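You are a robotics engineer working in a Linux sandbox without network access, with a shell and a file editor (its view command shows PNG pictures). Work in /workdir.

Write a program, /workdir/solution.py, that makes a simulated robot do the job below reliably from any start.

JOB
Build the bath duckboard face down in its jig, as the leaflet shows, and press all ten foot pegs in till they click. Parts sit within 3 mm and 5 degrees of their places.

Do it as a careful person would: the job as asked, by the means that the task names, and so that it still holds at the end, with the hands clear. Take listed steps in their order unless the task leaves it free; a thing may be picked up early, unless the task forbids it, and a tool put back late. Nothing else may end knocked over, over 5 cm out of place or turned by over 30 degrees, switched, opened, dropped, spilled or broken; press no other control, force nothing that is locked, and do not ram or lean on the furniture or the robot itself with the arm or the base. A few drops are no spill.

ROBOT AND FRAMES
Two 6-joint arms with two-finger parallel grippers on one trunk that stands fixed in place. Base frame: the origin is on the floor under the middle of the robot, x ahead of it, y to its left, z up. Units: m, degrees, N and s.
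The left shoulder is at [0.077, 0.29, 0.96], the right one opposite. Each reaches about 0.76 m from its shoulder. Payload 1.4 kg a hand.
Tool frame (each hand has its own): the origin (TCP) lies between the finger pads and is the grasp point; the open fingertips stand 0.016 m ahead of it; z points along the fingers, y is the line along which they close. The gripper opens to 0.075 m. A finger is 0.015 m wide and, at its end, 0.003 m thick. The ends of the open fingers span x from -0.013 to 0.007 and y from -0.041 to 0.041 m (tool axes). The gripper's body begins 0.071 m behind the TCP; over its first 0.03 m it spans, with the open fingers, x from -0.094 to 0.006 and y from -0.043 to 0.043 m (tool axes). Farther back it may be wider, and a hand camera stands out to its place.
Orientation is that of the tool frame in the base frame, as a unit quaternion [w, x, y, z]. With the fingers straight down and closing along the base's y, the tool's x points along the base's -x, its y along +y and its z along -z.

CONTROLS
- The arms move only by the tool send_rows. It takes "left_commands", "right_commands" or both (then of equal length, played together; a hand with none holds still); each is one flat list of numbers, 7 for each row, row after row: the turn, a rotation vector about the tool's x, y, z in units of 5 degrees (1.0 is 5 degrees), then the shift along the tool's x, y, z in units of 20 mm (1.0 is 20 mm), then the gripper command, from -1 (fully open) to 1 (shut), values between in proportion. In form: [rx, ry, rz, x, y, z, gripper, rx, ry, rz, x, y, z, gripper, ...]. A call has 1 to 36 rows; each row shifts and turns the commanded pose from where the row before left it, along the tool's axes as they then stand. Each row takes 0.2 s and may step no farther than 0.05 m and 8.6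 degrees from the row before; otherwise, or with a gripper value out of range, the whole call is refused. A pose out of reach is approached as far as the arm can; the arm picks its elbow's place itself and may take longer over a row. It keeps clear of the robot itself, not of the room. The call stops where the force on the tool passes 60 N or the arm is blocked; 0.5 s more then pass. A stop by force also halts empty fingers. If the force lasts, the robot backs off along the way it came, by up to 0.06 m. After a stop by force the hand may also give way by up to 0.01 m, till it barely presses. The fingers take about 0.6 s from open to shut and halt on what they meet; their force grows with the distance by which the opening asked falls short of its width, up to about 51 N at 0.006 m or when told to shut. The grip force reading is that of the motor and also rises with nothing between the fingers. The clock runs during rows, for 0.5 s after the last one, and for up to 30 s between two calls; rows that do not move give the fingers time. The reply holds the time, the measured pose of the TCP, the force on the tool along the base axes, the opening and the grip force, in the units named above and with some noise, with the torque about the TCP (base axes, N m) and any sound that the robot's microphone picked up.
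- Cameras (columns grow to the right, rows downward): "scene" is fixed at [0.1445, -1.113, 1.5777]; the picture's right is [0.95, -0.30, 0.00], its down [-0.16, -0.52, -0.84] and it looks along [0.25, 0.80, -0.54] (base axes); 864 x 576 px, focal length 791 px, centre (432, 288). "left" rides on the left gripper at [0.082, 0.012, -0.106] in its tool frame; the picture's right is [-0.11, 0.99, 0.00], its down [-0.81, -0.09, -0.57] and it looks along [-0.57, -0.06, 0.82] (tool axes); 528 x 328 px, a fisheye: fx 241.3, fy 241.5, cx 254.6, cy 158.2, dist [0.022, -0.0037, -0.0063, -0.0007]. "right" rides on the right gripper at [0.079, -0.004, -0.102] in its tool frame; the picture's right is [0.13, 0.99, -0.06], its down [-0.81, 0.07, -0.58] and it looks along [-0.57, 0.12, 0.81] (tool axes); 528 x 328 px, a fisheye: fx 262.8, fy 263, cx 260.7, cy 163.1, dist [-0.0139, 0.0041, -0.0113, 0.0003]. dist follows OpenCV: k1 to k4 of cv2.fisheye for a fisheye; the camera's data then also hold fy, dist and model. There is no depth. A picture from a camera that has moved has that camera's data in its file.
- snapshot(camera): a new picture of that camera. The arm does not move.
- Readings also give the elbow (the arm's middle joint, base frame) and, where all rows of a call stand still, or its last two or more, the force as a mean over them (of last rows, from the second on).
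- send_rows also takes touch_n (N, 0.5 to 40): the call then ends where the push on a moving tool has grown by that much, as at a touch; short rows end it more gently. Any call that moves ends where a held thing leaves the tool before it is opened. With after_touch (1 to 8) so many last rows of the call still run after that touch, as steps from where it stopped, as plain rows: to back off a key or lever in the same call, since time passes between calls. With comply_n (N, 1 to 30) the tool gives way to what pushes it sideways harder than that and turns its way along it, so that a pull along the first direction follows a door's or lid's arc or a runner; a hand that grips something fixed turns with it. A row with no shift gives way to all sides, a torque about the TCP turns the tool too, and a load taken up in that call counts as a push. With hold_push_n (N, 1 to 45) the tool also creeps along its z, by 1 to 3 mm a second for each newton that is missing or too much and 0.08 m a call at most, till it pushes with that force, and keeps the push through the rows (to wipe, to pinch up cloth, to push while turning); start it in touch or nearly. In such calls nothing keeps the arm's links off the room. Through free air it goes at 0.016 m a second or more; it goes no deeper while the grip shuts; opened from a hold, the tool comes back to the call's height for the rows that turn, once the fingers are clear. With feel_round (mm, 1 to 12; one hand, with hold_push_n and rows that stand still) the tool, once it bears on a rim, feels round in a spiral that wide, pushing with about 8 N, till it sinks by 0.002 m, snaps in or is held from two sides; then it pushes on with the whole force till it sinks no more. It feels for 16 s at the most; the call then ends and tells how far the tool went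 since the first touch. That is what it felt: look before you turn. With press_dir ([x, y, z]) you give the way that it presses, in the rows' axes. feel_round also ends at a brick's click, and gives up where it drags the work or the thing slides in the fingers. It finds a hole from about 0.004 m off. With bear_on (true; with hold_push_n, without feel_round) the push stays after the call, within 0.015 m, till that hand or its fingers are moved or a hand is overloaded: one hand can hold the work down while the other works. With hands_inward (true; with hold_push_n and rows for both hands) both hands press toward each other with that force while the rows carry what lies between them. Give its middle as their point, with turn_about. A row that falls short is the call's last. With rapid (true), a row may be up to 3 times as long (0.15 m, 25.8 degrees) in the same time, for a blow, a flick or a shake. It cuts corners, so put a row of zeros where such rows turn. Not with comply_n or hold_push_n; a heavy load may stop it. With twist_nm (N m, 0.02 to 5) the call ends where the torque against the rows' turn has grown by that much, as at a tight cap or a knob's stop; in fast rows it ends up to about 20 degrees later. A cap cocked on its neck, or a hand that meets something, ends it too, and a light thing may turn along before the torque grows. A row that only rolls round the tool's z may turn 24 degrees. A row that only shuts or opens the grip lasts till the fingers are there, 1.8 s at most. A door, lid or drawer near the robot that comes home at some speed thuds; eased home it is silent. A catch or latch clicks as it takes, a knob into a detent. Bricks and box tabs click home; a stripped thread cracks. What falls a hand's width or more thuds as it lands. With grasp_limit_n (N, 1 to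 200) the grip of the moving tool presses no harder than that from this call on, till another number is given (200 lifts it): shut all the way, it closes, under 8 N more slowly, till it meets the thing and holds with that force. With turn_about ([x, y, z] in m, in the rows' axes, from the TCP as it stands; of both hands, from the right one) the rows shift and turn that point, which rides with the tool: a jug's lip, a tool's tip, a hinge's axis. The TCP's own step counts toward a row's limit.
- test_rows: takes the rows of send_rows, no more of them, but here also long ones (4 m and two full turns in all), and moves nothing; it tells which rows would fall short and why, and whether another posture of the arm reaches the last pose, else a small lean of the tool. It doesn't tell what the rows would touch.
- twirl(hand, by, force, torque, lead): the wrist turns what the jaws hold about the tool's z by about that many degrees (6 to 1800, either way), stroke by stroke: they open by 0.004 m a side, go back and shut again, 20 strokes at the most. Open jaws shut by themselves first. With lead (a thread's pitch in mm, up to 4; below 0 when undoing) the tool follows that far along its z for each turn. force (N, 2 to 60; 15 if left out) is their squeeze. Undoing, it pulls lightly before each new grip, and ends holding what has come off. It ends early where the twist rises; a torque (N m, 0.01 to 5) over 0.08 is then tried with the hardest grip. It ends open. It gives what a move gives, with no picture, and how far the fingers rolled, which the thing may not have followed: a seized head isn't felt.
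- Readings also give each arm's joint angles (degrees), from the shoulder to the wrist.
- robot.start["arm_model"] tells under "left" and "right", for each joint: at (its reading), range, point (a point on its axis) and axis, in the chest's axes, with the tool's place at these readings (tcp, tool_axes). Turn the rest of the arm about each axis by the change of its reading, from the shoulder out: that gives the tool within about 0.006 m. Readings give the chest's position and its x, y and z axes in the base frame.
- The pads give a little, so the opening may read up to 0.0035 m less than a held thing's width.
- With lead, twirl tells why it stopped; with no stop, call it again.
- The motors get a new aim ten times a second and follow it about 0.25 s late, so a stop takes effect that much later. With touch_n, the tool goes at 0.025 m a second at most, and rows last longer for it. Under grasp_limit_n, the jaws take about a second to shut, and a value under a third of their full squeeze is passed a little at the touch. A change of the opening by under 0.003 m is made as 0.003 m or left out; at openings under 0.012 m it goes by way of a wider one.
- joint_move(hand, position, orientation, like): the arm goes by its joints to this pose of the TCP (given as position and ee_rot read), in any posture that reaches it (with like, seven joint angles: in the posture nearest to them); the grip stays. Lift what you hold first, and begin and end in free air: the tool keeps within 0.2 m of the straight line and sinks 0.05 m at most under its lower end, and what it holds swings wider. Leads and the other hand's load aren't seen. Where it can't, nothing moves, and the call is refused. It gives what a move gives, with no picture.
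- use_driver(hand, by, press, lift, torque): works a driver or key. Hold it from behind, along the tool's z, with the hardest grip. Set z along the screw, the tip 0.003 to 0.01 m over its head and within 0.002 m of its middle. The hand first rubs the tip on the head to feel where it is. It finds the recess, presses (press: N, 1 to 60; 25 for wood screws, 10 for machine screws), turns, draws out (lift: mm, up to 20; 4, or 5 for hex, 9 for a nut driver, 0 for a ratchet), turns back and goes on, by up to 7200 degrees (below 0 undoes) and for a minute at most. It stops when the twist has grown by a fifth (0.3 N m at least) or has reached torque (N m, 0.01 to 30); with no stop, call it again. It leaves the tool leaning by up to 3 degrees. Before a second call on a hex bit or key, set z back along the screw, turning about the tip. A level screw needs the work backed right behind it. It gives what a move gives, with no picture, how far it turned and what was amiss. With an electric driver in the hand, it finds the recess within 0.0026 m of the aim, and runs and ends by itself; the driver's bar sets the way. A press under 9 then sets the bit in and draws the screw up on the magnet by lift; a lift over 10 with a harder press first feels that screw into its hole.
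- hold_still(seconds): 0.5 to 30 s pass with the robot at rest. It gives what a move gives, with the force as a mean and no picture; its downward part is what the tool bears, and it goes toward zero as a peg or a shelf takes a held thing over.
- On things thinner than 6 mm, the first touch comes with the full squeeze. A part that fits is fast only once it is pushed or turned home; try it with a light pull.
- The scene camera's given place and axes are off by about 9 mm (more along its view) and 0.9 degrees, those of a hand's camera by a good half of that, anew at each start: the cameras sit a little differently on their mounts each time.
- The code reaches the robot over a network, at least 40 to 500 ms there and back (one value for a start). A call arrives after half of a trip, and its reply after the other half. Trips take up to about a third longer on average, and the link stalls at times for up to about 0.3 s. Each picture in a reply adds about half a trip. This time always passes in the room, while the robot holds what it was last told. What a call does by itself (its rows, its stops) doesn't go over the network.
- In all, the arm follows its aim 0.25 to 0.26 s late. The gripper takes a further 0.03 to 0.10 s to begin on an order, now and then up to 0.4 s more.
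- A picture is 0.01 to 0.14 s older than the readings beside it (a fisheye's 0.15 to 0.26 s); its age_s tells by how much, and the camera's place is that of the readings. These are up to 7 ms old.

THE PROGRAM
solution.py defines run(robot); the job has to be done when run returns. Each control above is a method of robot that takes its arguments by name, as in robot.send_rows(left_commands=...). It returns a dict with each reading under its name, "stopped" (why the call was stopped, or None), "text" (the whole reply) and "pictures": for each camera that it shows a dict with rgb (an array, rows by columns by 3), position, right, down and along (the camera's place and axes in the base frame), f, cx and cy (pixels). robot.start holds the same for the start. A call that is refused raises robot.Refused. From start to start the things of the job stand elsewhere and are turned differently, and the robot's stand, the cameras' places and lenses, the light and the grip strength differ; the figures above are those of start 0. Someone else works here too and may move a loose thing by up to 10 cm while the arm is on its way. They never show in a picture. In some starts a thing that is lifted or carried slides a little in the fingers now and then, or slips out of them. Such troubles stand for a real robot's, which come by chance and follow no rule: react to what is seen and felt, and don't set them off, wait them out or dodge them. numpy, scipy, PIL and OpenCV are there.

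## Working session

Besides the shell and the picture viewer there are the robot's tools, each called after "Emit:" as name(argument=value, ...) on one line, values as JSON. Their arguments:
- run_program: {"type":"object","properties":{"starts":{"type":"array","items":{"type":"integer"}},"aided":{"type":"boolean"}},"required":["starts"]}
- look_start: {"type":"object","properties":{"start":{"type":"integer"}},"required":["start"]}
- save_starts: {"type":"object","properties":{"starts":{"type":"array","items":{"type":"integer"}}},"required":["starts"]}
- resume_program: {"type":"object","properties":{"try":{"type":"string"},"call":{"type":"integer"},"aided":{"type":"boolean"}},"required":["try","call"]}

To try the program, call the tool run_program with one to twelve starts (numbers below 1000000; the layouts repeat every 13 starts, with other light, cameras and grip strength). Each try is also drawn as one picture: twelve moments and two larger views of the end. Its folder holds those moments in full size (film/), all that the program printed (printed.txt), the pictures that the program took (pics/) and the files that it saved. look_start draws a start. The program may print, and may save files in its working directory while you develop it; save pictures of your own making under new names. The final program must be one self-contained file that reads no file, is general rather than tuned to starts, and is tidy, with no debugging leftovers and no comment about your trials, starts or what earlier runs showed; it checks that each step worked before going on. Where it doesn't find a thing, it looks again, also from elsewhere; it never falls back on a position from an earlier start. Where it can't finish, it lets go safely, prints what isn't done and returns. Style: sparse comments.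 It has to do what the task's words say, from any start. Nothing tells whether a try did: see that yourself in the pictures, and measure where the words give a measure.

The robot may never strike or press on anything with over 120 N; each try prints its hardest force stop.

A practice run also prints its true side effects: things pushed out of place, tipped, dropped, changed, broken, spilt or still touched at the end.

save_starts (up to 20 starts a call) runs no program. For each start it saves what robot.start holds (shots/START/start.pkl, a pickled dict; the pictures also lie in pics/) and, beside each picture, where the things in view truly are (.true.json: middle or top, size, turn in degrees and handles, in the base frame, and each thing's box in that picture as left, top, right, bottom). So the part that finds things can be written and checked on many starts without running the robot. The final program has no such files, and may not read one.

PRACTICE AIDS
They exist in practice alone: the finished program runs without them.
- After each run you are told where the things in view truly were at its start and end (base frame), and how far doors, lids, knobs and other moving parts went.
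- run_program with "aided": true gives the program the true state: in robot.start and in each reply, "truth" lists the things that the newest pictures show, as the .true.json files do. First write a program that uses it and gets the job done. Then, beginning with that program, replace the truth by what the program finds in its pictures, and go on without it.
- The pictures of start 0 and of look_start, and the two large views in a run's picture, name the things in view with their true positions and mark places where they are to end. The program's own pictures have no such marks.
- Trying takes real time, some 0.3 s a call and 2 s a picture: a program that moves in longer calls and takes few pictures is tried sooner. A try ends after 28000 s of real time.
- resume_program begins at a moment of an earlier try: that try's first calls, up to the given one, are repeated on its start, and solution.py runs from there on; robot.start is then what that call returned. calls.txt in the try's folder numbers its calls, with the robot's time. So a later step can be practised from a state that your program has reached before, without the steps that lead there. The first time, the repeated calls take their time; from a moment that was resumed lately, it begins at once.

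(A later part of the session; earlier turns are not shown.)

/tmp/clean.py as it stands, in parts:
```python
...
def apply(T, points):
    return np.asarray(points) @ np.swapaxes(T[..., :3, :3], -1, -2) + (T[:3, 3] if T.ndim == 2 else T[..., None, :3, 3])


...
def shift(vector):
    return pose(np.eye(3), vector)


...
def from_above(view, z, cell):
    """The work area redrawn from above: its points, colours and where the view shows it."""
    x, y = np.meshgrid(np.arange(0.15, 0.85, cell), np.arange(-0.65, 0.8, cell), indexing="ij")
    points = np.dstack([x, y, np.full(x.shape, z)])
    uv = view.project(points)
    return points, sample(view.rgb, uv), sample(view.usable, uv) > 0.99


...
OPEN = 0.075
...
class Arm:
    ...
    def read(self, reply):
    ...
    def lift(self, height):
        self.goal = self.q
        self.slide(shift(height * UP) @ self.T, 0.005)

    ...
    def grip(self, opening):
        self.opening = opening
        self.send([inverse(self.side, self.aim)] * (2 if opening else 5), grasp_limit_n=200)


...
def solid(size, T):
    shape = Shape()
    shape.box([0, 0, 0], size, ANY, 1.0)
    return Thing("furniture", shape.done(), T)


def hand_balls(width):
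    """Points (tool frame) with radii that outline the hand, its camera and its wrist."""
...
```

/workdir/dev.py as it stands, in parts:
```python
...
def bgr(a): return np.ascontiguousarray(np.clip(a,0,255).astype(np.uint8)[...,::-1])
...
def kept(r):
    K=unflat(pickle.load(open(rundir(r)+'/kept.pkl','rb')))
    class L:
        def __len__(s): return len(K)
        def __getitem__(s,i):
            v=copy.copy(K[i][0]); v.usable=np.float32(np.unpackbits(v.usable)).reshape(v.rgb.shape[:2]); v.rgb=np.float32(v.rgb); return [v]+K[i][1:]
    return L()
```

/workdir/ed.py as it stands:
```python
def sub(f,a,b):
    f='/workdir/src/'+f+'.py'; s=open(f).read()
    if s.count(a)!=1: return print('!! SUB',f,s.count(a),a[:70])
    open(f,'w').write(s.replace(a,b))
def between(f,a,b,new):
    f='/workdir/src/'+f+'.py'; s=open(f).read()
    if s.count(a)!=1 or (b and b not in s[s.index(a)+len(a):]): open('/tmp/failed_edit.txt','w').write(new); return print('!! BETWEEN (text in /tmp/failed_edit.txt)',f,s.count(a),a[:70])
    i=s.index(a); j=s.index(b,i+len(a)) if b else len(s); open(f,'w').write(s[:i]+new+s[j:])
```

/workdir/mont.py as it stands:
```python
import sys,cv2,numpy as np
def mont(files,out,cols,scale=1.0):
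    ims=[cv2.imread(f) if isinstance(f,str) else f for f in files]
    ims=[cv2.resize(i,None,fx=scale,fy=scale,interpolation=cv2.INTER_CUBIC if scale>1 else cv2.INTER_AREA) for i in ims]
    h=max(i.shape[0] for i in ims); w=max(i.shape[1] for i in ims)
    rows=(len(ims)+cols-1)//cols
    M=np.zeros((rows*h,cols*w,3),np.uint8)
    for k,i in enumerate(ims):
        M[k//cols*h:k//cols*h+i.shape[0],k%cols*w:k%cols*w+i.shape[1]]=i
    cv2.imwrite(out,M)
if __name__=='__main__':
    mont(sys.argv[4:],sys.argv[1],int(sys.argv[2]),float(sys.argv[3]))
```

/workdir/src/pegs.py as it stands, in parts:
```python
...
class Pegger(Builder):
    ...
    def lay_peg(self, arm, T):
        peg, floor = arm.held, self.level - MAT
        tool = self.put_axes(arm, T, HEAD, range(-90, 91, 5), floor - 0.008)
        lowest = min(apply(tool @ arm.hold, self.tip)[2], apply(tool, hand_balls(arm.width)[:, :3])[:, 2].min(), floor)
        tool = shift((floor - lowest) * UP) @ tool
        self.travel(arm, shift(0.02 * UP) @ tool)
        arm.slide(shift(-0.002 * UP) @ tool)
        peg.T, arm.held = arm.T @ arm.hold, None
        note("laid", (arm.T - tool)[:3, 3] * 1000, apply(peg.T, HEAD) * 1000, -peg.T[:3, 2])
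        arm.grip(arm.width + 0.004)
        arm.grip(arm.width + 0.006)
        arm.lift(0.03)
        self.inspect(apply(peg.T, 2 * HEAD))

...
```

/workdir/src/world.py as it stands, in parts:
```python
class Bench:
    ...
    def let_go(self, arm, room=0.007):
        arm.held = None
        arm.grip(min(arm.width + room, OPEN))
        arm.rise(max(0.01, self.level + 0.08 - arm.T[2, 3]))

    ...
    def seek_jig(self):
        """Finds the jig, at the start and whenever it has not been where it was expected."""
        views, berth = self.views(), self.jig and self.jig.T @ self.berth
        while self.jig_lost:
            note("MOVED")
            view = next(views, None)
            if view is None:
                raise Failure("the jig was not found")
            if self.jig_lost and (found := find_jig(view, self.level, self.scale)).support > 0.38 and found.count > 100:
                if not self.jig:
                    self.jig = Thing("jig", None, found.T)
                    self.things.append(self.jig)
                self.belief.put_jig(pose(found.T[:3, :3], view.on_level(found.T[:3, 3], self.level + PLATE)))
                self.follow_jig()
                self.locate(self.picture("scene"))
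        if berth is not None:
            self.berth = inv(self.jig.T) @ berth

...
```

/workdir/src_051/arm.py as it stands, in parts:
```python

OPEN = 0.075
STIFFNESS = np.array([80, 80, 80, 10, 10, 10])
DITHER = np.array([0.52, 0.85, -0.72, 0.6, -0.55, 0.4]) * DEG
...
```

View /workdir/v/a.png

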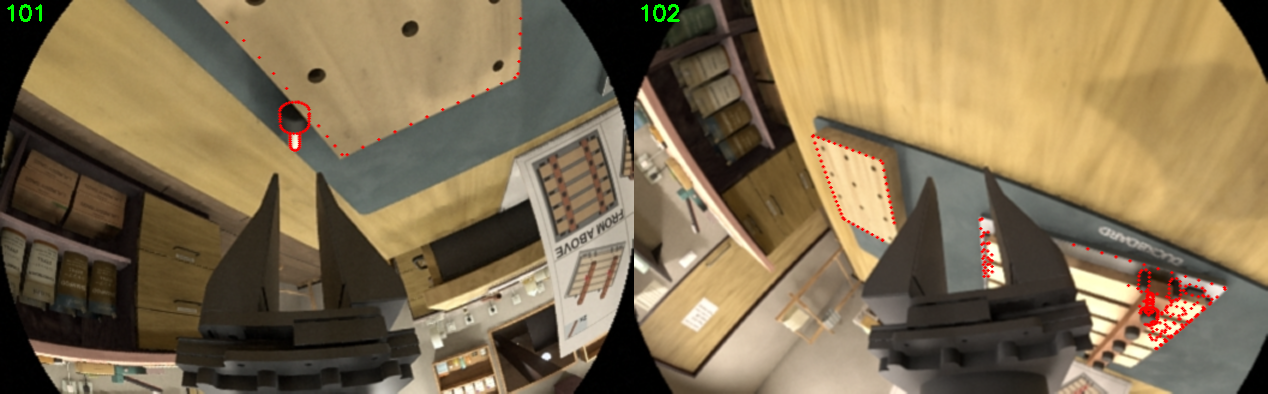

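```bash
cd /workdir && grep -h SAID runs/054_start187/notes.txt | grep -v snap | cut -c1-160; for f in runs/0{23,36,43,45,47,49,50,51,53,54}_*/notes.txt; do awk -v f=$f '/ HOP /{h=$0; w=""} $4=="closed"{w=$5} $4=="laid" && w<11 {print f, h; print "   w",w, $0; n=1; next} n&&/found peg| HOP /{print "   ",$0; n=0}' $f | cut -c1-150; done
```

```text
c484 t1524 p128 SAID heard: thud
runs/023_start0/notes.txt c416 t1191 p101 HOP L [624.5 -299.4 755.2] right tilt 24.74 lean -8.00 open 26.00 lay-by
   w 8.40 c424 t1220 p102 laid [-0.71 -1.3 -0.88] [289.3 -81.4 748.5] [0.26 -0.97 -0.00]
    c429 t1229 p103 found peg L [287.5 -82.9 753.4] [0.21 -0.98 0.00] 0.95 55
runs/023_start1/notes.txt c394 t1016 p89 HOP L [610.5 -307.2 747.7] right tilt 19.80 lean -8.00 open 26.00 lay-by
   w 9.00 c404 t1057 p90 laid [-1.7 -1.5 1.8] [288.2 -81.8 742.4] [-0.00 -1.00 0.00]
    c409 t1066 p91 found peg L [286.1 -83.3 745.0] [-0.03 -1.00 0.09] 0.87 48
runs/023_start1/notes.txt c476 t1261 p98 HOP L [612.6 -376.3 747.6] right tilt 30.00 lean 0.00 open 26.00 lay-by
   w 8.30 c484 t1290 p99 laid [-2.4 -2.5 1.7] [287.2 -82.5 742.2] [-0.97 0.26 0.00]
    c489 t1299 p100 found peg L [285.6 -83.4 744.1] [-0.97 0.24 -0.01] 0.90 52
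runs/023_start10/notes.txt c352 t1048 p89 HOP L [557.5 -140.7 753.1] right tilt 30.00 lean 0.00 open 26.00 lay-by
   w 8.10 c362 t1089 p90 laid [-1.3 -0.73 1.8] [288.5 79.2 748.2] [-1.00 -0.00 0.00]
    c369 t1112 p91 found peg L [286.3 78.2 748.5] [-0.98 0.02 -0.21] 0.88 53
runs/023_start10/notes.txt c413 t1226 p96 HOP L [606.8 -66.0 754.2] right tilt 35.00 lean 0.00 open 26.00 lay-by
   w 8.40 c423 t1267 p97 laid [-1.7 -0.78 6.0] [288.1 79.2 752.4] [-1.00 -0.00 0.00]
    c430 t1290 p98 found peg L [287.2 84.4 749.2] [-1.00 -0.02 -0.02] 0.93 54
runs/023_start11/notes.txt c676 t1973 p159 HOP L [596.9 -243.2 747.8] right tilt 4.95 lean 8.00 open 20.00 lay-by
   w 5.00 c686 t2015 p160 laid [-55.2 -47.0 83.3] [234.2 -124.2 829.1] [-0.03 -0.97 -0.25]
    c691 t2025 p161 found peg L [231.8 -92.8 745.0] [-0.59 0.81 -0.03] 0.90 52
runs/023_start3/notes.txt c482 t1322 p121 HOP L [526.7 -360.3 745.3] right tilt 34.61 lean 8.00 open 20.00 lay-by
   w 5.50 c491 t1361 p122 laid [1.8 1.8 0.83] [292.0 81.7 739.5] [-0.51 -0.86 -0.00]
    c498 t1382 p123 found peg L [291.5 87.0 742.9] [-0.48 -0.88 0.02] 0.84 46
runs/023_start3/notes.txt c528 t1454 p126 HOP L [178.3 -42.7 742.1] right tilt -19.80 lean -8.00 open 20.00 lay-by
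   w 5.50 c539 t1501 p127 laid [1.9 -0.80 1.4] [292.0 79.2 740.1] [0.26 0.96 0.09]
    c546 t1522 p128 found peg L [292.0 77.7 743.1] [0.36 0.93 0.03] 0.84 49
runs/023_start5/notes.txt c587 t1575 p112 HOP L [588.0 -143.8 753.7] right tilt 24.74 lean 8.00 open 20.00 lay-by
   w 4.70 c597 t1614 p113 laid [0.40 0.75 0.79] [290.4 81.0 747.8] [0.00 1.00 -0.00]
    c604 t1636 p114 found peg L [286.2 78.0 750.1] [0.10 0.99 -0.05] 0.88 51
runs/023_start8/notes.txt c1014 t3827 p206 HOP L [250.9 111.3 742.1] left tilt 20.00 lean 0.00 open 20.00 lay-by
   w 5.50 c1022 t3861 p207 laid [-0.35 1.6 0.54] [289.6 81.9 738.6] [-0.00 1.00 0.00]
    c1027 t3873 p208 found peg L [286.2 75.9 740.4] [-0.08 1.00 -0.06] 0.88 49
runs/023_start9/notes.txt c377 t1120 p94 HOP L [646.1 -313.1 747.0] right tilt 29.68 lean 8.00 open 26.00 lay-by
   w 8.40 c388 t1169 p95 laid [-0.62 2.8 -0.71] [289.4 83.0 739.4] [0.25 0.97 0.00]
    c396 t1196 p96 found peg L [293.2 79.1 741.2] [0.26 0.96 0.05] 0.92 55
runs/023_start9/notes.txt c427 t1299 p101 HOP L [690.3 -240.2 745.0] right tilt 34.61 lean -8.00 open 26.00 lay-by
   w 8.40 c436 t1335 p102 laid [-1.2 -0.26 0.51] [288.8 79.7 740.7] [0.26 0.97 -0.01]
    c444 t1361 p103 found peg L [284.4 79.5 742.1] [0.30 0.95 -0.10] 0.74 43
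runs/023_start9/notes.txt c464 t1421 p106 HOP L [675.8 -194.4 747.6] right tilt 35.96 lean 24.00 open 20.00 lay-by
   w 5.60 c475 t1465 p107 laid [-1.5 0.58 -0.55] [288.4 80.6 739.6] [-0.00 1.00 0.00]
    c482 t1488 p108 found peg L [285.3 78.0 742.7] [0.16 0.98 -0.11] 0.83 48
runs/036_start113/notes.txt c379 t1191 p104 HOP L [646.8 -308.7 745.6] right tilt 33.46 lean -16.00 open 26.00 lay-by
   w 8.80 c390 t1235 p105 laid [-0.65 -1.1 -0.80] [289.2 78.9 738.1] [0.26 0.97 -0.01]
    c397 t1258 p106 found peg L [291.6 80.8 741.1] [0.26 0.95 -0.17] 0.93 56
runs/036_start113/notes.txt c416 t1322 p109 HOP L [675.3 -189.5 746.4] right tilt 27.18 lean 24.00 open 20.00 lay-by
   w 5.50 c427 t1366 p110 laid [0.79 0.37 1.8] [290.8 80.4 740.7] [0.26 0.97 0.00]
    c434 t1388 p111 found peg L [293.9 81.4 741.0] [0.27 0.94 -0.19] 0.85 51
runs/036_start114/notes.txt c361 t1061 p89 HOP L [558.5 -138.2 750.7] right tilt 30.00 lean 0.00 open 26.00 lay-by
   w 8.60 c371 t1101 p90 laid [-1.7 -0.82 3.6] [288.0 -80.9 748.7] [-0.87 0.50 0.00]
    c376 t1110 p91 found peg L [287.6 -84.6 748.9] [-0.86 0.51 -0.01] 0.95 55
runs/036_start114/notes.txt c442 t1348 p102 HOP L [615.9 -57.5 751.0] left tilt 38.16 lean -16.00 open 26.00 lay-by
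   w 8.60 c452 t1389 p103 laid [-1.5 0.52 2.2] [288.4 80.8 747.4] [0.26 0.97 0.00]
    c457 t1397 p104 found peg L [291.5 80.5 747.9] [0.28 0.96 -0.02] 0.98 57
runs/036_start117/notes.txt c223 t745 p73 HOP L [624.9 -296.0 758.7] right tilt 29.68 lean -8.00 open 26.00 lay-by
   w 9.00 c231 t779 p74 laid [-0.86 -0.62 -0.73] [289.1 -80.7 751.5] [0.26 -0.97 -0.00]
    c236 t789 p75 found peg L [288.7 -79.9 756.7] [0.16 -0.99 0.01] 0.91 53
runs/036_start118/notes.txt c362 t1142 p93 HOP L [613.8 -373.5 747.4] right tilt 29.68 lean 8.00 open 26.00 lay-by
   w 8.10 c370 t1174 p94 laid [-1.3 -2.4 -0.94] [288.4 -82.3 740.5] [-0.87 0.50 0.00]
    c375 t1184 p95 found peg L [288.5 -83.0 744.7] [-0.87 0.50 -0.02] 0.95 55
runs/036_start118/notes.txt c398 t1259 p100 HOP L [611.2 -307.4 747.4] right tilt 19.80 lean -8.00 open 26.00 lay-by
   w 8.10 c407 t1294 p101 laid [-6.1 -6.1 -0.12] [283.8 -86.7 741.7] [0.26 -0.97 0.01]
    c412 t1304 p102 found peg L [283.5 -87.3 745.3] [0.21 -0.98 -0.01] 0.91 53
runs/036_start120/notes.txt c376 t1234 p99 HOP L [527.0 -362.2 751.3] right tilt 40.00 lean 0.00 open 20.00 lay-by
   w 5.50 c385 t1277 p100 laid [-2.3 -2.6 0.01] [287.7 77.3 744.2] [-0.50 -0.86 0.01]
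    c392 t1300 p101 found peg L [288.0 78.6 748.1] [-0.49 -0.87 -0.03] 0.91 53
runs/043_start121/notes.txt c736 t2212 p173 HOP L [453.4 -87.8 754.1] right tilt 9.90 lean -8.00 open 20.00 lay-by
   w 4.70 c744 t2245 p174 laid [-0.42 -0.26 -0.46] [289.6 80.0 747.1] [-0.00 1.00 -0.00]
    c751 t2267 p175 found peg L [288.7 80.6 750.0] [0.01 0.99 -0.17] 0.90 54
runs/043_start122/notes.txt c371 t1088 p94 HOP L [587.1 -146.1 752.3] right tilt 19.80 lean 8.00 open 20.00 lay-by
   w 5.00 c379 t1118 p95 laid [-1.0 -0.17 0.78] [289.0 80.1 745.0] [-0.00 1.00 0.00]
    c386 t1139 p96 found peg L [288.3 78.8 747.7] [0.00 1.00 -0.03] 0.88 51
runs/043_start130/notes.txt c278 t803 p88 HOP L [625.5 -295.5 760.6] right tilt 24.74 lean -8.00 open 26.00 lay-by
   w 8.30 c286 t835 p89 laid [-2.4 -0.23 -0.15] [287.3 -80.5 753.5] [0.26 -0.97 0.01]
    c291 t843 p90 found peg L [286.7 -82.4 755.8] [0.22 -0.96 -0.18] 0.95 57
runs/045_start133/notes.txt c303 t874 p84 HOP L [525.9 -360.2 750.3] right tilt 34.61 lean 8.00 open 20.00 lay-by
   w 5.60 c312 t908 p85 laid [-2.9 -3.2 -1.0] [286.9 76.7 743.4] [-0.50 -0.87 0.01]
    c319 t929 p86 found peg L [288.9 77.7 748.1] [-0.55 -0.84 -0.03] 0.97 56
runs/045_start139/notes.txt c453 t1394 p113 HOP L [674.9 -193.1 745.5] right tilt 31.60 lean 24.00 open 20.00 lay-by
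   w 5.50 c464 t1436 p114 laid [-4.6 -5.8 2.0] [285.3 74.1 740.2] [0.26 0.97 -0.02]
    c471 t1458 p115 found peg L [279.8 76.8 741.6] [0.61 0.79 -0.02] 0.90 52
runs/045_start143/notes.txt c299 t883 p88 HOP L [625.6 -294.6 757.0] right tilt 24.74 lean -8.00 open 26.00 lay-by
   w 9.00 c307 t916 p89 laid [-0.29 0.11 0.83] [289.7 -80.0 752.3] [0.26 -0.96 -0.01]
    c312 t925 p90 found peg L [286.2 -83.9 753.3] [0.33 -0.93 -0.17] 0.95 57
runs/045_start144/notes.txt c419 t1345 p112 HOP L [612.5 -375.1 745.3] right tilt 29.68 lean 8.00 open 26.00 lay-by
   w 8.40 c427 t1378 p113 laid [-0.64 -1.2 -0.24] [289.0 -81.1 739.0] [-0.87 0.50 0.00]
    c432 t1389 p114 found peg L [288.6 -84.1 742.1] [-0.90 0.43 -0.05] 0.95 55
runs/045_start144/notes.txt c455 t1479 p118 HOP L [610.3 -308.4 746.2] right tilt 19.80 lean -8.00 open 26.00 lay-by
   w 8.60 c463 t1511 p119 laid [-1.9 -1.7 0.98] [288.1 -82.1 740.4] [0.26 -0.97 0.00]
    c468 t1520 p120 found peg L [286.7 -81.8 742.7] [0.17 -0.99 0.02] 0.93 54
runs/047_start146/notes.txt c301 t985 p87 HOP L [527.4 -361.7 750.7] right tilt 40.00 lean 0.00 open 20.00 lay-by
   w 5.10 c309 t1022 p88 laid [-1.3 -2.3 0.76] [288.7 77.6 743.6] [-0.50 -0.87 0.01]
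    c316 t1045 p89 found peg L [292.9 82.8 745.4] [-0.48 -0.88 -0.04] 0.91 50
runs/047_start147/notes.txt c384 t1140 p94 HOP L [456.1 -82.1 753.8] right tilt 19.80 lean -8.00 open 20.00 lay-by
   w 5.40 c394 t1181 p95 laid [-0.94 -2.0 -1.2] [289.1 78.2 747.5] [-0.00 1.00 -0.01]
    c401 t1202 p96 found peg L [291.0 75.0 751.5] [-0.04 1.00 0.02] 0.92 55
runs/047_start147/notes.txt c455 t1371 p104 HOP L [594.3 -98.4 754.0] right tilt 29.68 lean -8.00 open 46.00 lay-by
   w 5.40 c464 t1403 p105 laid [-0.06 -2.0 -1.4] [289.7 -81.9 747.2] [-0.71 0.71 -0.00]
    c469 t1413 p106 found peg L [296.5 -88.7 751.7] [-0.72 0.69 -0.04] 0.95 52
runs/049_start152/notes.txt c329 t928 p94 HOP L [688.2 -239.7 743.8] right tilt 40.00 lean 0.00 open 26.00 lay-by
   w 8.20 c338 t963 p95 laid [-0.95 4.8 6.3] [289.0 84.9 745.0] [0.26 0.97 0.00]
    c346 t986 p96 found peg L [277.9 91.0 741.2] [0.29 0.94 -0.20] 0.93 56
runs/049_start152/notes.txt c403 t1173 p104 HOP L [675.4 -196.1 743.1] right tilt 31.60 lean 24.00 open 20.00 lay-by
   w 5.00 c414 t1214 p105 laid [-1.1 1.6 -2.2] [288.8 81.6 736.7] [0.26 0.97 -0.00]
    c421 t1236 p106 found peg L [289.6 80.3 740.6] [0.28 0.94 -0.17] 0.93 54
runs/049_start153/notes.txt c390 t1219 p102 HOP L [558.3 -140.5 752.1] right tilt 30.00 lean 0.00 open 26.00 lay-by
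   w 8.30 c398 t1251 p103 laid [-0.15 1.6 2.0] [289.7 81.6 747.7] [-0.97 -0.26 -0.00]
    c405 t1273 p104 found peg L [288.2 80.3 747.5] [-0.95 -0.26 -0.19] 0.93 56
runs/049_start156/notes.txt c304 t977 p85 HOP L [625.0 -297.4 759.7] right tilt 29.68 lean -8.00 open 26.00 lay-by
   w 8.30 c312 t1008 p86 laid [0.10 0.76 0.04] [290.2 -79.4 752.1] [0.26 -0.96 -0.00]
    c317 t1019 p87 found peg L [290.0 -80.3 756.4] [0.30 -0.94 -0.14] 0.88 53
runs/049_start157/notes.txt c374 t1123 p99 HOP L [613.1 -375.3 747.0] right tilt 29.68 lean 8.00 open 26.00 lay-by
   w 8.30 c384 t1163 p100 laid [-1.7 -1.5 0.05] [288.0 -81.5 741.0] [-0.87 0.50 0.00]
    c389 t1172 p101 found peg L [287.4 -83.2 744.1] [-0.90 0.43 -0.03] 0.95 57
runs/049_start157/notes.txt c410 t1232 p104 HOP L [611.0 -307.4 746.7] right tilt 19.80 lean -8.00 open 26.00 lay-by
   w 8.30 c418 t1261 p105 laid [-1.3 -2.6 1.1] [288.7 -83.0 741.9] [0.26 -0.96 0.01]
    c423 t1272 p106 found peg L [290.9 -83.1 744.4] [0.26 -0.97 -0.02] 0.89 50
runs/049_start161/notes.txt c395 t1268 p98 HOP L [588.4 -147.3 751.4] right tilt 19.80 lean 8.00 open 20.00 lay-by
   w 5.30 c403 t1299 p99 laid [-0.76 1.2 -0.52] [289.2 81.5 743.6] [0.00 1.00 -0.00]
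    c410 t1322 p100 found peg L [289.7 78.4 746.6] [0.02 1.00 0.01] 0.90 54
runs/050_start159/notes.txt c380 t1148 p100 HOP L [526.6 -361.0 752.5] right tilt 34.61 lean 8.00 open 20.00 lay-by
   w 5.70 c390 t1188 p101 laid [-1.1 0.53 -0.40] [288.9 80.5 743.6] [-0.50 -0.86 -0.00]
    c397 t1209 p102 found peg L [290.8 82.3 747.1] [-0.54 -0.84 -0.01] 0.93 51
runs/050_start160/notes.txt c347 t1080 p91 HOP L [456.2 -82.1 755.0] right tilt 9.90 lean -8.00 open 20.00 lay-by
   w 5.00 c357 t1122 p92 laid [-0.76 0.12 -0.54] [289.4 80.3 748.0] [0.26 0.97 -0.01]
    c364 t1143 p93 found peg L [287.4 80.5 750.0] [0.30 0.94 -0.16] 0.86 50
runs/050_start160/notes.txt c417 t1310 p101 HOP L [594.1 -97.4 755.7] right tilt 30.00 lean 0.00 open 26.00 lay-by
   w 8.00 c425 t1341 p102 laid [-1.5 -0.51 1.1] [288.1 -80.4 749.5] [-0.71 0.70 0.00]
    c430 t1352 p103 found peg L [291.3 -72.9 750.8] [-0.67 0.72 -0.19] 0.93 56
runs/050_start165/notes.txt c374 t1156 p93 HOP L [673.2 -194.6 745.6] right tilt 35.96 lean 24.00 open 20.00 lay-by
   w 5.60 c385 t1198 p94 laid [-0.04 -0.23 0.96] [290.0 79.9 739.6] [0.26 0.97 0.00]
    c392 t1220 p95 found peg L [287.9 76.0 740.3] [0.29 0.96 0.04] 0.90 54
runs/050_start165/notes.txt c409 t1275 p98 HOP L [686.0 -237.2 745.7] right tilt 44.45 lean 8.00 open 26.00 lay-by
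   w 8.70 c420 t1317 p99 laid [-0.44 -0.32 2.5] [289.6 79.7 741.2] [0.26 0.97 0.00]
    c428 t1343 p100 found peg L [287.8 80.2 740.7] [0.27 0.96 0.06] 0.88 53
runs/050_start166/notes.txt c343 t1059 p93 HOP L [559.2 -140.6 754.0] right tilt 9.90 lean 8.00 open 20.00 lay-by
   w 5.00 c353 t1100 p94 laid [-1.2 -1.4 2.1] [288.6 78.5 748.1] [-0.86 -0.51 0.09]
    c360 t1122 p95 found peg L [289.8 79.2 749.6] [-0.86 -0.51 -0.05] 0.91 53
runs/050_start166/notes.txt c380 t1181 p98 HOP L [606.6 -62.0 753.5] right tilt 35.00 lean 0.00 open 26.00 lay-by
   w 7.90 c390 t1221 p99 laid [-0.78 -0.76 9.1] [289.1 -80.7 755.2] [-0.87 0.50 0.00]
    c395 t1230 p100 found peg L [290.8 -75.9 748.1] [-0.87 0.49 0.05] 0.93 56
runs/051_start169/notes.txt c449 t1245 p125 HOP L [625.9 -295.2 760.4] right tilt 29.68 lean -8.00 open 26.00 lay-by
   w 8.00 c459 t1283 p126 laid [-1.0 -1.4 -1.5] [289.0 -81.7 751.6] [0.26 -0.96 0.01]
    c464 t1292 p127 found peg L [285.2 -82.9 757.1] [0.20 -0.98 -0.01] 0.95 55
runs/051_start170/notes.txt c391 t1227 p95 HOP L [610.5 -305.3 748.5] right tilt 19.80 lean -8.00 open 26.00 lay-by
   w 7.70 c401 t1269 p96 laid [-6.4 -5.1 0.86] [283.5 -85.6 742.8] [0.26 -0.96 0.01]
    c406 t1279 p97 found peg L [262.1 -90.3 745.8] [0.22 -0.97 -0.00] 0.92 55
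runs/051_start170/notes.txt c424 t1338 p100 HOP L [614.1 -373.7 749.2] right tilt 35.00 lean 0.00 open 26.00 lay-by
   w 7.70 c432 t1370 p101 laid [-0.65 -1.7 0.89] [289.2 -81.6 742.6] [-0.87 0.50 0.00]
    c437 t1380 p102 found peg L [288.5 -83.5 744.9] [-0.85 0.52 -0.04] 0.97 56
runs/051_start173/notes.txt c347 t1060 p89 HOP L [454.6 -86.5 753.6] right tilt 9.90 lean -8.00 open 20.00 lay-by
   w 5.30 c357 t1101 p90 laid [-0.17 -0.44 -1.2] [289.8 79.9 745.8] [0.00 1.00 0.00]
    c364 t1122 p91 found peg L [288.9 80.0 749.0] [0.04 0.98 -0.17] 0.88 53
runs/051_start173/notes.txt c418 t1288 p99 HOP L [593.1 -103.0 753.8] right tilt 30.00 lean 0.00 open 26.00 lay-by
   w 8.30 c427 t1319 p100 laid [-1.0 -0.12 -0.40] [288.7 -79.9 746.6] [-0.71 0.71 0.00]
    c432 t1330 p101 found peg L [279.5 -83.4 750.4] [-0.46 0.89 0.01] 0.85 47
runs/051_start174/notes.txt c432 t1302 p105 HOP L [587.3 -147.2 753.7] right tilt 24.74 lean 8.00 open 20.00 lay-by
   w 4.80 c442 t1342 p106 laid [0.23 -0.04 0.21] [290.3 80.2 744.8] [-0.00 1.00 -0.00]
    c449 t1363 p107 found peg L [290.8 78.3 747.4] [0.02 1.00 0.01] 0.93 56
runs/053_start172/notes.txt c383 t1131 p99 HOP L [525.3 -362.7 752.3] right tilt 34.61 lean 8.00 open 20.00 lay-by
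   w 5.30 c393 t1170 p100 laid [0.98 -0.02 0.58] [291.0 79.9 744.2] [-0.50 -0.87 0.00]
    c400 t1191 p101 found peg L [291.8 80.8 746.4] [-0.48 -0.88 -0.04] 0.88 51
runs/053_start178/notes.txt c346 t1055 p91 HOP L [686.5 -238.2 743.8] right tilt 44.45 lean 8.00 open 26.00 lay-by
   w 8.40 c357 t1098 p92 laid [-1.1 1.00 2.7] [288.9 81.1 739.7] [0.26 0.97 0.00]
    c365 t1123 p93 found peg L [284.7 86.1 738.5] [0.28 0.94 -0.17] 0.88 53
runs/053_start178/notes.txt c383 t1183 p96 HOP L [673.7 -195.1 743.6] right tilt 35.96 lean 24.00 open 20.00 lay-by
   w 5.60 c394 t1227 p97 laid [-1.6 0.44 0.08] [288.4 80.5 737.2] [0.26 0.97 0.00]
    c401 t1249 p98 found peg L [290.6 78.8 738.2] [0.24 0.96 -0.17] 0.86 50
runs/053_start178/notes.txt c432 t1350 p102 HOP L [643.5 -312.4 744.1] right tilt 34.61 lean 8.00 open 26.00 lay-by
   w 8.00 c443 t1397 p103 laid [-1.5 0.30 -0.50] [288.4 80.3 736.5] [0.26 0.97 -0.00]
    c451 t1423 p104 found peg L [291.8 79.8 739.9] [0.28 0.96 0.04] 0.93 56
runs/054_start179/notes.txt c359 t1097 p93 HOP L [558.4 -138.3 750.7] right tilt 30.00 lean 0.00 open 26.00 lay-by
   w 8.00 c367 t1128 p94 laid [-2.5 -3.2 2.4] [287.2 -83.4 748.3] [-0.87 0.50 0.00]
    c372 t1136 p95 found peg L [288.1 -85.0 749.7] [-0.87 0.49 -0.03] 0.93 54
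runs/054_start179/notes.txt c402 t1241 p100 HOP L [607.9 -75.6 753.5] left tilt 35.96 lean -24.00 open 20.00 lay-by
   w 5.00 c414 t1288 p101 laid [-0.06 0.40 0.32] [289.8 80.3 745.9] [-0.50 -0.86 -0.00]
    c419 t1300 p102 found peg L [289.9 84.1 748.1] [-0.47 -0.86 -0.19] 0.83 50
runs/054_start182/notes.txt c284 t827 p83 HOP L [624.7 -297.9 758.2] right tilt 24.74 lean -8.00 open 26.00 lay-by
   w 8.40 c292 t857 p84 laid [-1.3 -0.43 -2.9] [288.7 -80.6 749.3] [0.26 -0.97 0.00]
    c297 t866 p85 found peg L [286.6 -81.8 756.0] [0.24 -0.97 0.00] 0.95 55
runs/054_start183/notes.txt c404 t1189 p99 HOP L [613.0 -373.5 746.0] right tilt 29.68 lean 8.00 open 26.00 lay-by
   w 8.40 c412 t1219 p100 laid [-0.68 -0.64 -1.9] [289.0 -80.7 739.2] [-0.87 0.50 -0.00]
    c417 t1227 p101 found peg L [290.0 -79.4 744.8] [-0.90 0.43 -0.03] 0.93 56
runs/054_start185/notes.txt c300 t942 p89 HOP L [526.1 -361.7 750.3] right tilt 34.61 lean 8.00 open 20.00 lay-by
   w 5.10 c308 t979 p90 laid [-0.08 -1.6 -0.40] [289.9 78.4 742.2] [-0.50 -0.87 0.00]
    c315 t1002 p91 found peg L [290.3 81.0 744.5] [-0.45 -0.89 -0.09] 0.79 44
runs/054_start186/notes.txt c371 t1214 p93 HOP L [454.9 -83.8 753.7] right tilt 9.90 lean -8.00 open 20.00 lay-by
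   w 5.00 c381 t1257 p94 laid [0.24 -0.62 -0.99] [290.2 79.7 747.2] [0.00 1.00 0.00]
    c388 t1280 p95 found peg L [286.9 81.3 749.7] [0.10 0.98 -0.18] 0.92 55
runs/054_start186/notes.txt c442 t1461 p103 HOP L [593.2 -99.7 755.6] right tilt 24.74 lean -8.00 open 20.00 lay-by
   w 5.10 c450 t1494 p104 laid [-0.41 1.5 -0.03] [289.6 81.9 748.2] [-0.00 1.00 0.00]
    c457 t1516 p105 found peg L [289.1 81.4 751.2] [0.01 1.00 0.01] 0.97 58
runs/054_start187/notes.txt c396 t1195 p100 HOP L [587.2 -143.5 750.3] right tilt 19.80 lean 8.00 open 20.00 lay-by
   w 5.30 c404 t1225 p101 laid [-0.46 0.06 -0.30] [289.5 80.3 742.4] [-0.00 1.00 -0.00]
    c426 t1304 p108 found peg L [762.0 327.5 747.9] [-0.03 -1.00 0.04] 0.80 44
runs/054_start192/notes.txt c361 t1145 p93 HOP L [558.6 -141.8 752.3] right tilt 30.00 lean 0.00 open 26.00 lay-by
   w 8.60 c371 t1186 p94 laid [-1.3 -1.2 2.2] [288.6 -81.2 747.3] [-0.87 0.50 -0.00]
    c376 t1195 p95 found peg L [288.3 -83.9 748.7] [-0.87 0.50 -0.02] 0.97 56
runs/054_start192/notes.txt c395 t1252 p98 HOP L [607.7 -66.1 752.9] right tilt 39.53 lean -8.00 open 26.00 lay-by
   w 8.30 c403 t1282 p99 laid [-0.54 -0.32 3.8] [289.3 -80.3 749.3] [-0.87 0.50 -0.00]
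    c408 t1292 p100 found peg L [292.4 -77.0 748.4] [-0.87 0.50 -0.02] 0.97 56
```

```bash
cd /workdir && cat > t86.py <<'E'
from dev import *
K=kept('054_start187'); ims=[]
sc=[i for i in range(100,len(K)) if K[i][0].dist is None]; print(sc)
for i in sc[:1]:
    ims.append(cv2.resize(bgr(K[i][0].rgb)[150:560,60:480],None,fx=1.5,fy=1.5,interpolation=cv2.INTER_CUBIC))
im=cv2.imread('runs/054_start187/film/09_1325s.png'); print(im.shape)
im=cv2.resize(im,(864,576)); ims.append(cv2.resize(im[150:560,60:480],None,fx=1.5,fy=1.5,interpolation=cv2.INTER_CUBIC))
mont(ims,'v/a.png',2)
E
python t86.py; sed -n '402,412p;480,486p' runs/054_start187/calls.txt | tr '\n' ';'; grep ASTRAY runs/054_start187/notes.txt | cut -c1-110
```

```text
[108, 110, 118, 120, 140, 142]
(400, 640, 3)
402 1215.4 s send_rows;403 1222.7 s send_rows;404 1224.9 s send_rows;405 1226.2 s send_rows;406 1227.5 s send_rows;407 1229.5 s send_rows;408 1237.7 s send_rows;409 1245.6 s send_rows;410 1247.6 s send_rows;411 1247.7 s snapshot;412 1256.1 s send_rows;480 1509.0 s send_rows;481 1516.8 s send_rows;482 1517.7 s send_rows;483 1517.8 s snapshot;484 1524.5 s send_rows;485 1524.6 s snapshot;486 1530.8 s send_rows;c470 t1472 p125 ASTRAY left [8.1 69.9 43.0 15.7 -6.8 -110.7] [3.1 -3.8 0.02 6.9 1.3 0.82] [-0.26 0.43 -0.97 0.
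c472 t1476 p125 ASTRAY left [8.1 69.9 43.0 15.7 -6.8 -110.7] [3.0 -3.8 0.08 6.9 1.4 0.31] [0.00 0.00 0.00 0.00
c533 t1697 p148 ASTRAY left [7.9 70.0 42.7 15.8 -6.7 -110.9] [3.0 -3.2 -1.7 8.4 1.9 0.50] [-0.05 -0.10 0.34 0.
c535 t1701 p148 ASTRAY left [7.9 70.0 42.7 15.8 -6.7 -110.9] [3.1 -3.7 -0.51 7.4 1.6 0.45] [0.00 0.00 0.00 0.0
```

View /workdir/v/a.png

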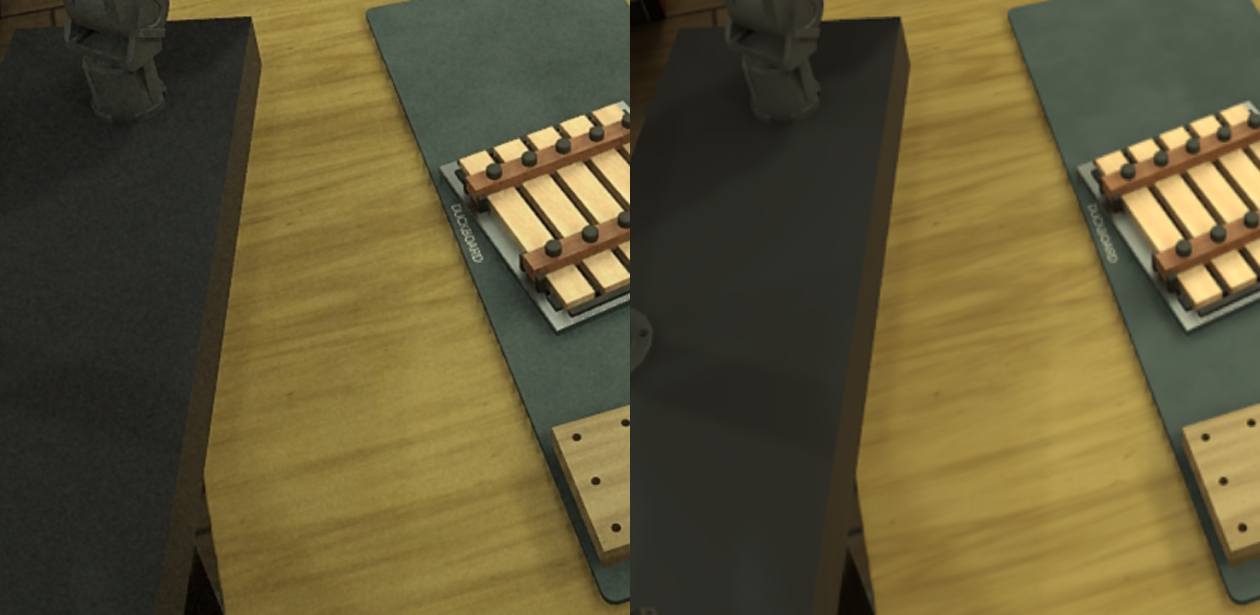

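```bash
cd /workdir && python - <<'E'
exec(open('dev.py').read())
K=kept('054_start187')
R=[i for i in range(101,135) if K[i][0].dist is not None and K[i][0].focal[0]>252]
print([(i,round(K[i][4]['right'][1]*1000,1)) for i in R])
ims=[]
for i in R[1:3]+R[-6:-2]:
    im=bgr(K[i][0].rgb)[90:300,150:370].copy(); im=cv2.resize(im,None,fx=1.8,fy=1.8,interpolation=cv2.INTER_CUBIC); cv2.putText(im,str(i),(4,20),0,.7,(0,255,0),2); ims.append(im)
mont(ims,'v/a.png',3)
E
```

```text
[]Traceback (most recent call last):
  File "<stdin>", line 8, in <module>
  File "/workdir/mont.py", line 5, in mont
    h=max(i.shape[0] for i in ims); w=max(i.shape[1] for i in ims)
ValueError: max() iterable argument is empty
```

```bash
cd /workdir && ls runs/054_start187/pics | grep png | sed -n '104,136p' | tr '\n' ' '; python - <<'E'
exec(open('dev.py').read())
K=kept('054_start187'); f=K[101][0].focal[0]
R=[i for i in range(101,135) if K[i][0].focal[0]==f]
print([(i,round(K[i][4]['right'][1]*1000,1)) for i in R])
ims=[]
for i in R[1:3]+R[-6:-2]:
    im=bgr(K[i][0].rgb)[90:300,150:370].copy(); im=cv2.resize(im,None,fx=1.8,fy=1.8,interpolation=cv2.INTER_CUBIC); cv2.putText(im,str(i),(4,20),0,.7,(0,255,0),2); ims.append(im)
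mont(ims,'v/a.png',3)
E
```

```text
439_right.png 450_right.png 463_left.png 468_right.png 470_right.png 472_right.png 474_right.png 476_right.png 479_scene.png 482_left.png 484_scene.png 487_left.png 489_left.png 491_left.png 493_left.png 495_left.png 497_left.png 499_left.png 501_scene.png 504_left.png 506_scene.png 509_left.png 511_left.png 513_left.png 515_left.png 519_right.png 531_right.png 533_right.png 537_left.png 539_left.png 541_left.png 543_left.png 547_right.png [(101, 19.8), (103, 14.5), (104, 14.5), (105, 14.5), (106, 14.5), (107, 14.5), (125, 14.3), (126, 14.3), (127, 14.3), (132, 14.3), (133, 14.3), (134, 14.3)]
```

View /workdir/v/a.png

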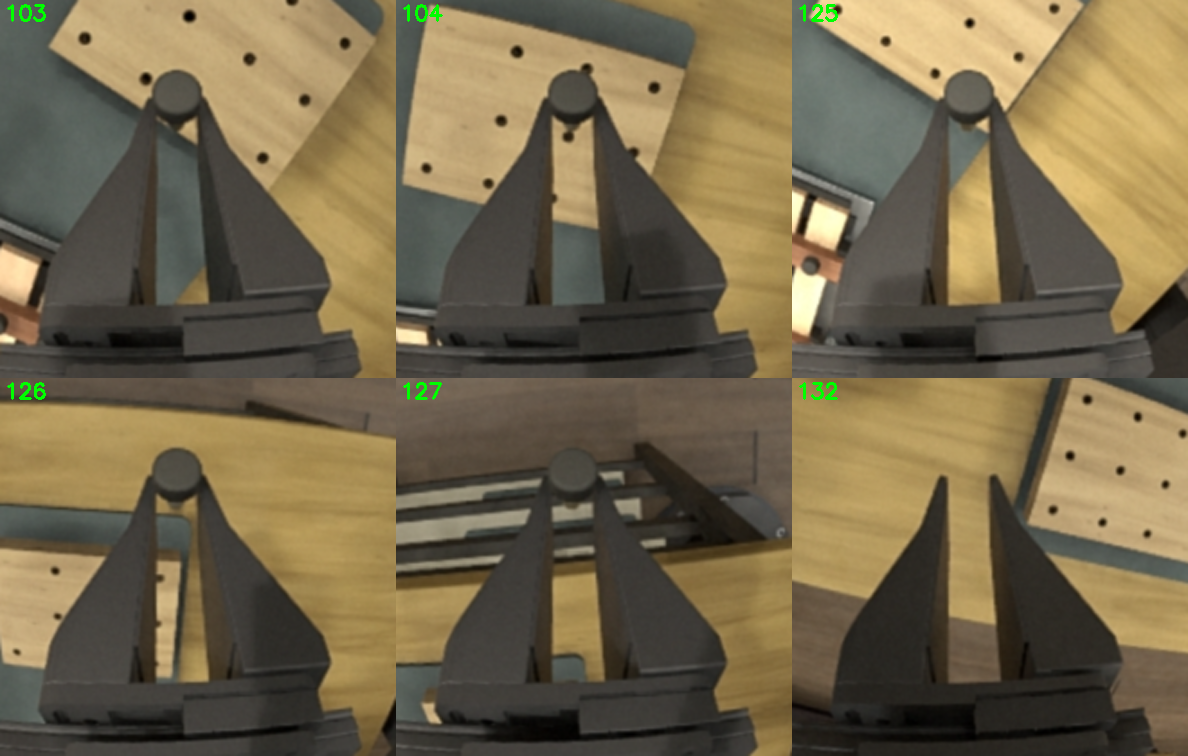

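```bash
cd /workdir && cat > e12.py <<'E'
from ed import *
sub('pegs','''        arm.grip(arm.width + 0.006)
        arm.lift(0.03)
        self.inspect''','''        arm.grip(max(arm.width + 0.006, PAST_HEAD))
        arm.lift(0.03)
        self.inspect''')
sub('arm','''OPEN = 0.075
''','''OPEN, PAST_HEAD = 0.075, 0.024  # the widest opening, and one in which a peg cannot hang by its head
''')
sub('world','arm.grip(min(arm.width + room, OPEN))','arm.grip(np.clip(arm.width + room, PAST_HEAD, OPEN))')
sub('world','''                    self.things.append(self.jig)
''','''                    leaflet = solid([0.2, 0.7, 0.3], shift(found.T[:3, 3] + [0.29, 0, 0.19]))
                    self.things += [self.jig, leaflet]
''')
E
python e12.py; cat > t87.py <<'E'
from dev import *
ims=[]
for r in ('054_start182','054_start183','054_start184','054_start185','054_start186','054_start187','053_start175','053_start176','053_start177','053_start178','053_start180','053_start181'):
    K=kept(r); i=next(i for i in range(5,len(K)) if K[i][0].dist is None)
    v,th,s,level=K[i][:4]; J0=[T for k,T in K[1][1] if k=='jig'][0]; J=[T for k,T in th if k=='jig'][0]
    P,rgb,sh=from_above(v,level-.008,0.003); im=bgr(rgb*sh[...,None]).copy()
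    px=lambda x,y:(int((y+.65)/.003),int((x-.15)/.003))
    cv2.rectangle(im,px(J0[0,3]+.19,J0[1,3]-.35),px(.9,J0[1,3]+.35),(0,0,255),1)
    for j in range(len(K)):
        for T,w in K[j][4].values():
            p=apply(T,hand_balls(w)[:,:3]); p=p[p[:,0].argmax()]
            if p[0]>.6: cv2.circle(im,px(*p[:2]),2,(255,0,0),-1)
    ims.append(im[70:,50:]); print(r,((J0-J)[:3,3]*1000).round())
mont(ims,'v/a.png',3)
E
python t87.py
```

```text
054_start182 [-7. -8. -2.]
054_start183 [-2.  6.  4.]
054_start184 [13.  4. -7.]
054_start185 [-11.   4.   4.]
054_start186 [  3.   7. -11.]
054_start187 [-2. -1.  2.]
053_start175 [ 3. -2. -5.]
053_start176 [ 4. -4. -1.]
053_start177 [ 9. -6.  3.]
053_start178 [-21.   9.   2.]
053_start180 [ 9. 12.  1.]
053_start181 [ 5. 14.  8.]
```

```bash
cd /workdir && cat e12.py && cat t87.py && ls -la v/a.png
```

```text
from ed import *
sub('pegs','''        arm.grip(arm.width + 0.006)
        arm.lift(0.03)
        self.inspect''','''        arm.grip(max(arm.width + 0.006, PAST_HEAD))
        arm.lift(0.03)
        self.inspect''')
sub('arm','''OPEN = 0.075
''','''OPEN, PAST_HEAD = 0.075, 0.024  # the widest opening, and one in which a peg cannot hang by its head
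''')
sub('world','arm.grip(min(arm.width + room, OPEN))','arm.grip(np.clip(arm.width + room, PAST_HEAD, OPEN))')
sub('world','''                    self.things.append(self.jig)
''','''                    leaflet = solid([0.2, 0.7, 0.3], shift(found.T[:3, 3] + [0.29, 0, 0.19]))
                    self.things += [self.jig, leaflet]
''')
from dev import *
ims=[]
for r in ('054_start182','054_start183','054_start184','054_start185','054_start186','054_start187','053_start175','053_start176','053_start177','053_start178','053_start180','053_start181'):
    K=kept(r); i=next(i for i in range(5,len(K)) if K[i][0].dist is None)
    v,th,s,level=K[i][:4]; J0=[T for k,T in K[1][1] if k=='jig'][0]; J=[T for k,T in th if k=='jig'][0]
    P,rgb,sh=from_above(v,level-.008,0.003); im=bgr(rgb*sh[...,None]).copy()
    px=lambda x,y:(int((y+.65)/.003),int((x-.15)/.003))
    cv2.rectangle(im,px(J0[0,3]+.19,J0[1,3]-.35),px(.9,J0[1,3]+.35),(0,0,255),1)
    for j in range(len(K)):
        for T,w in K[j][4].values():
            p=apply(T,hand_balls(w)[:,:3]); p=p[p[:,0].argmax()]
            if p[0]>.6: cv2.circle(im,px(*p[:2]),2,(255,0,0),-1)
    ims.append(im[70:,50:]); print(r,((J0-J)[:3,3]*1000).round())
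mont(ims,'v/a.png',3)
-rw-r--r-- 1 agent agent 1351724 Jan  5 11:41 v/a.png
```

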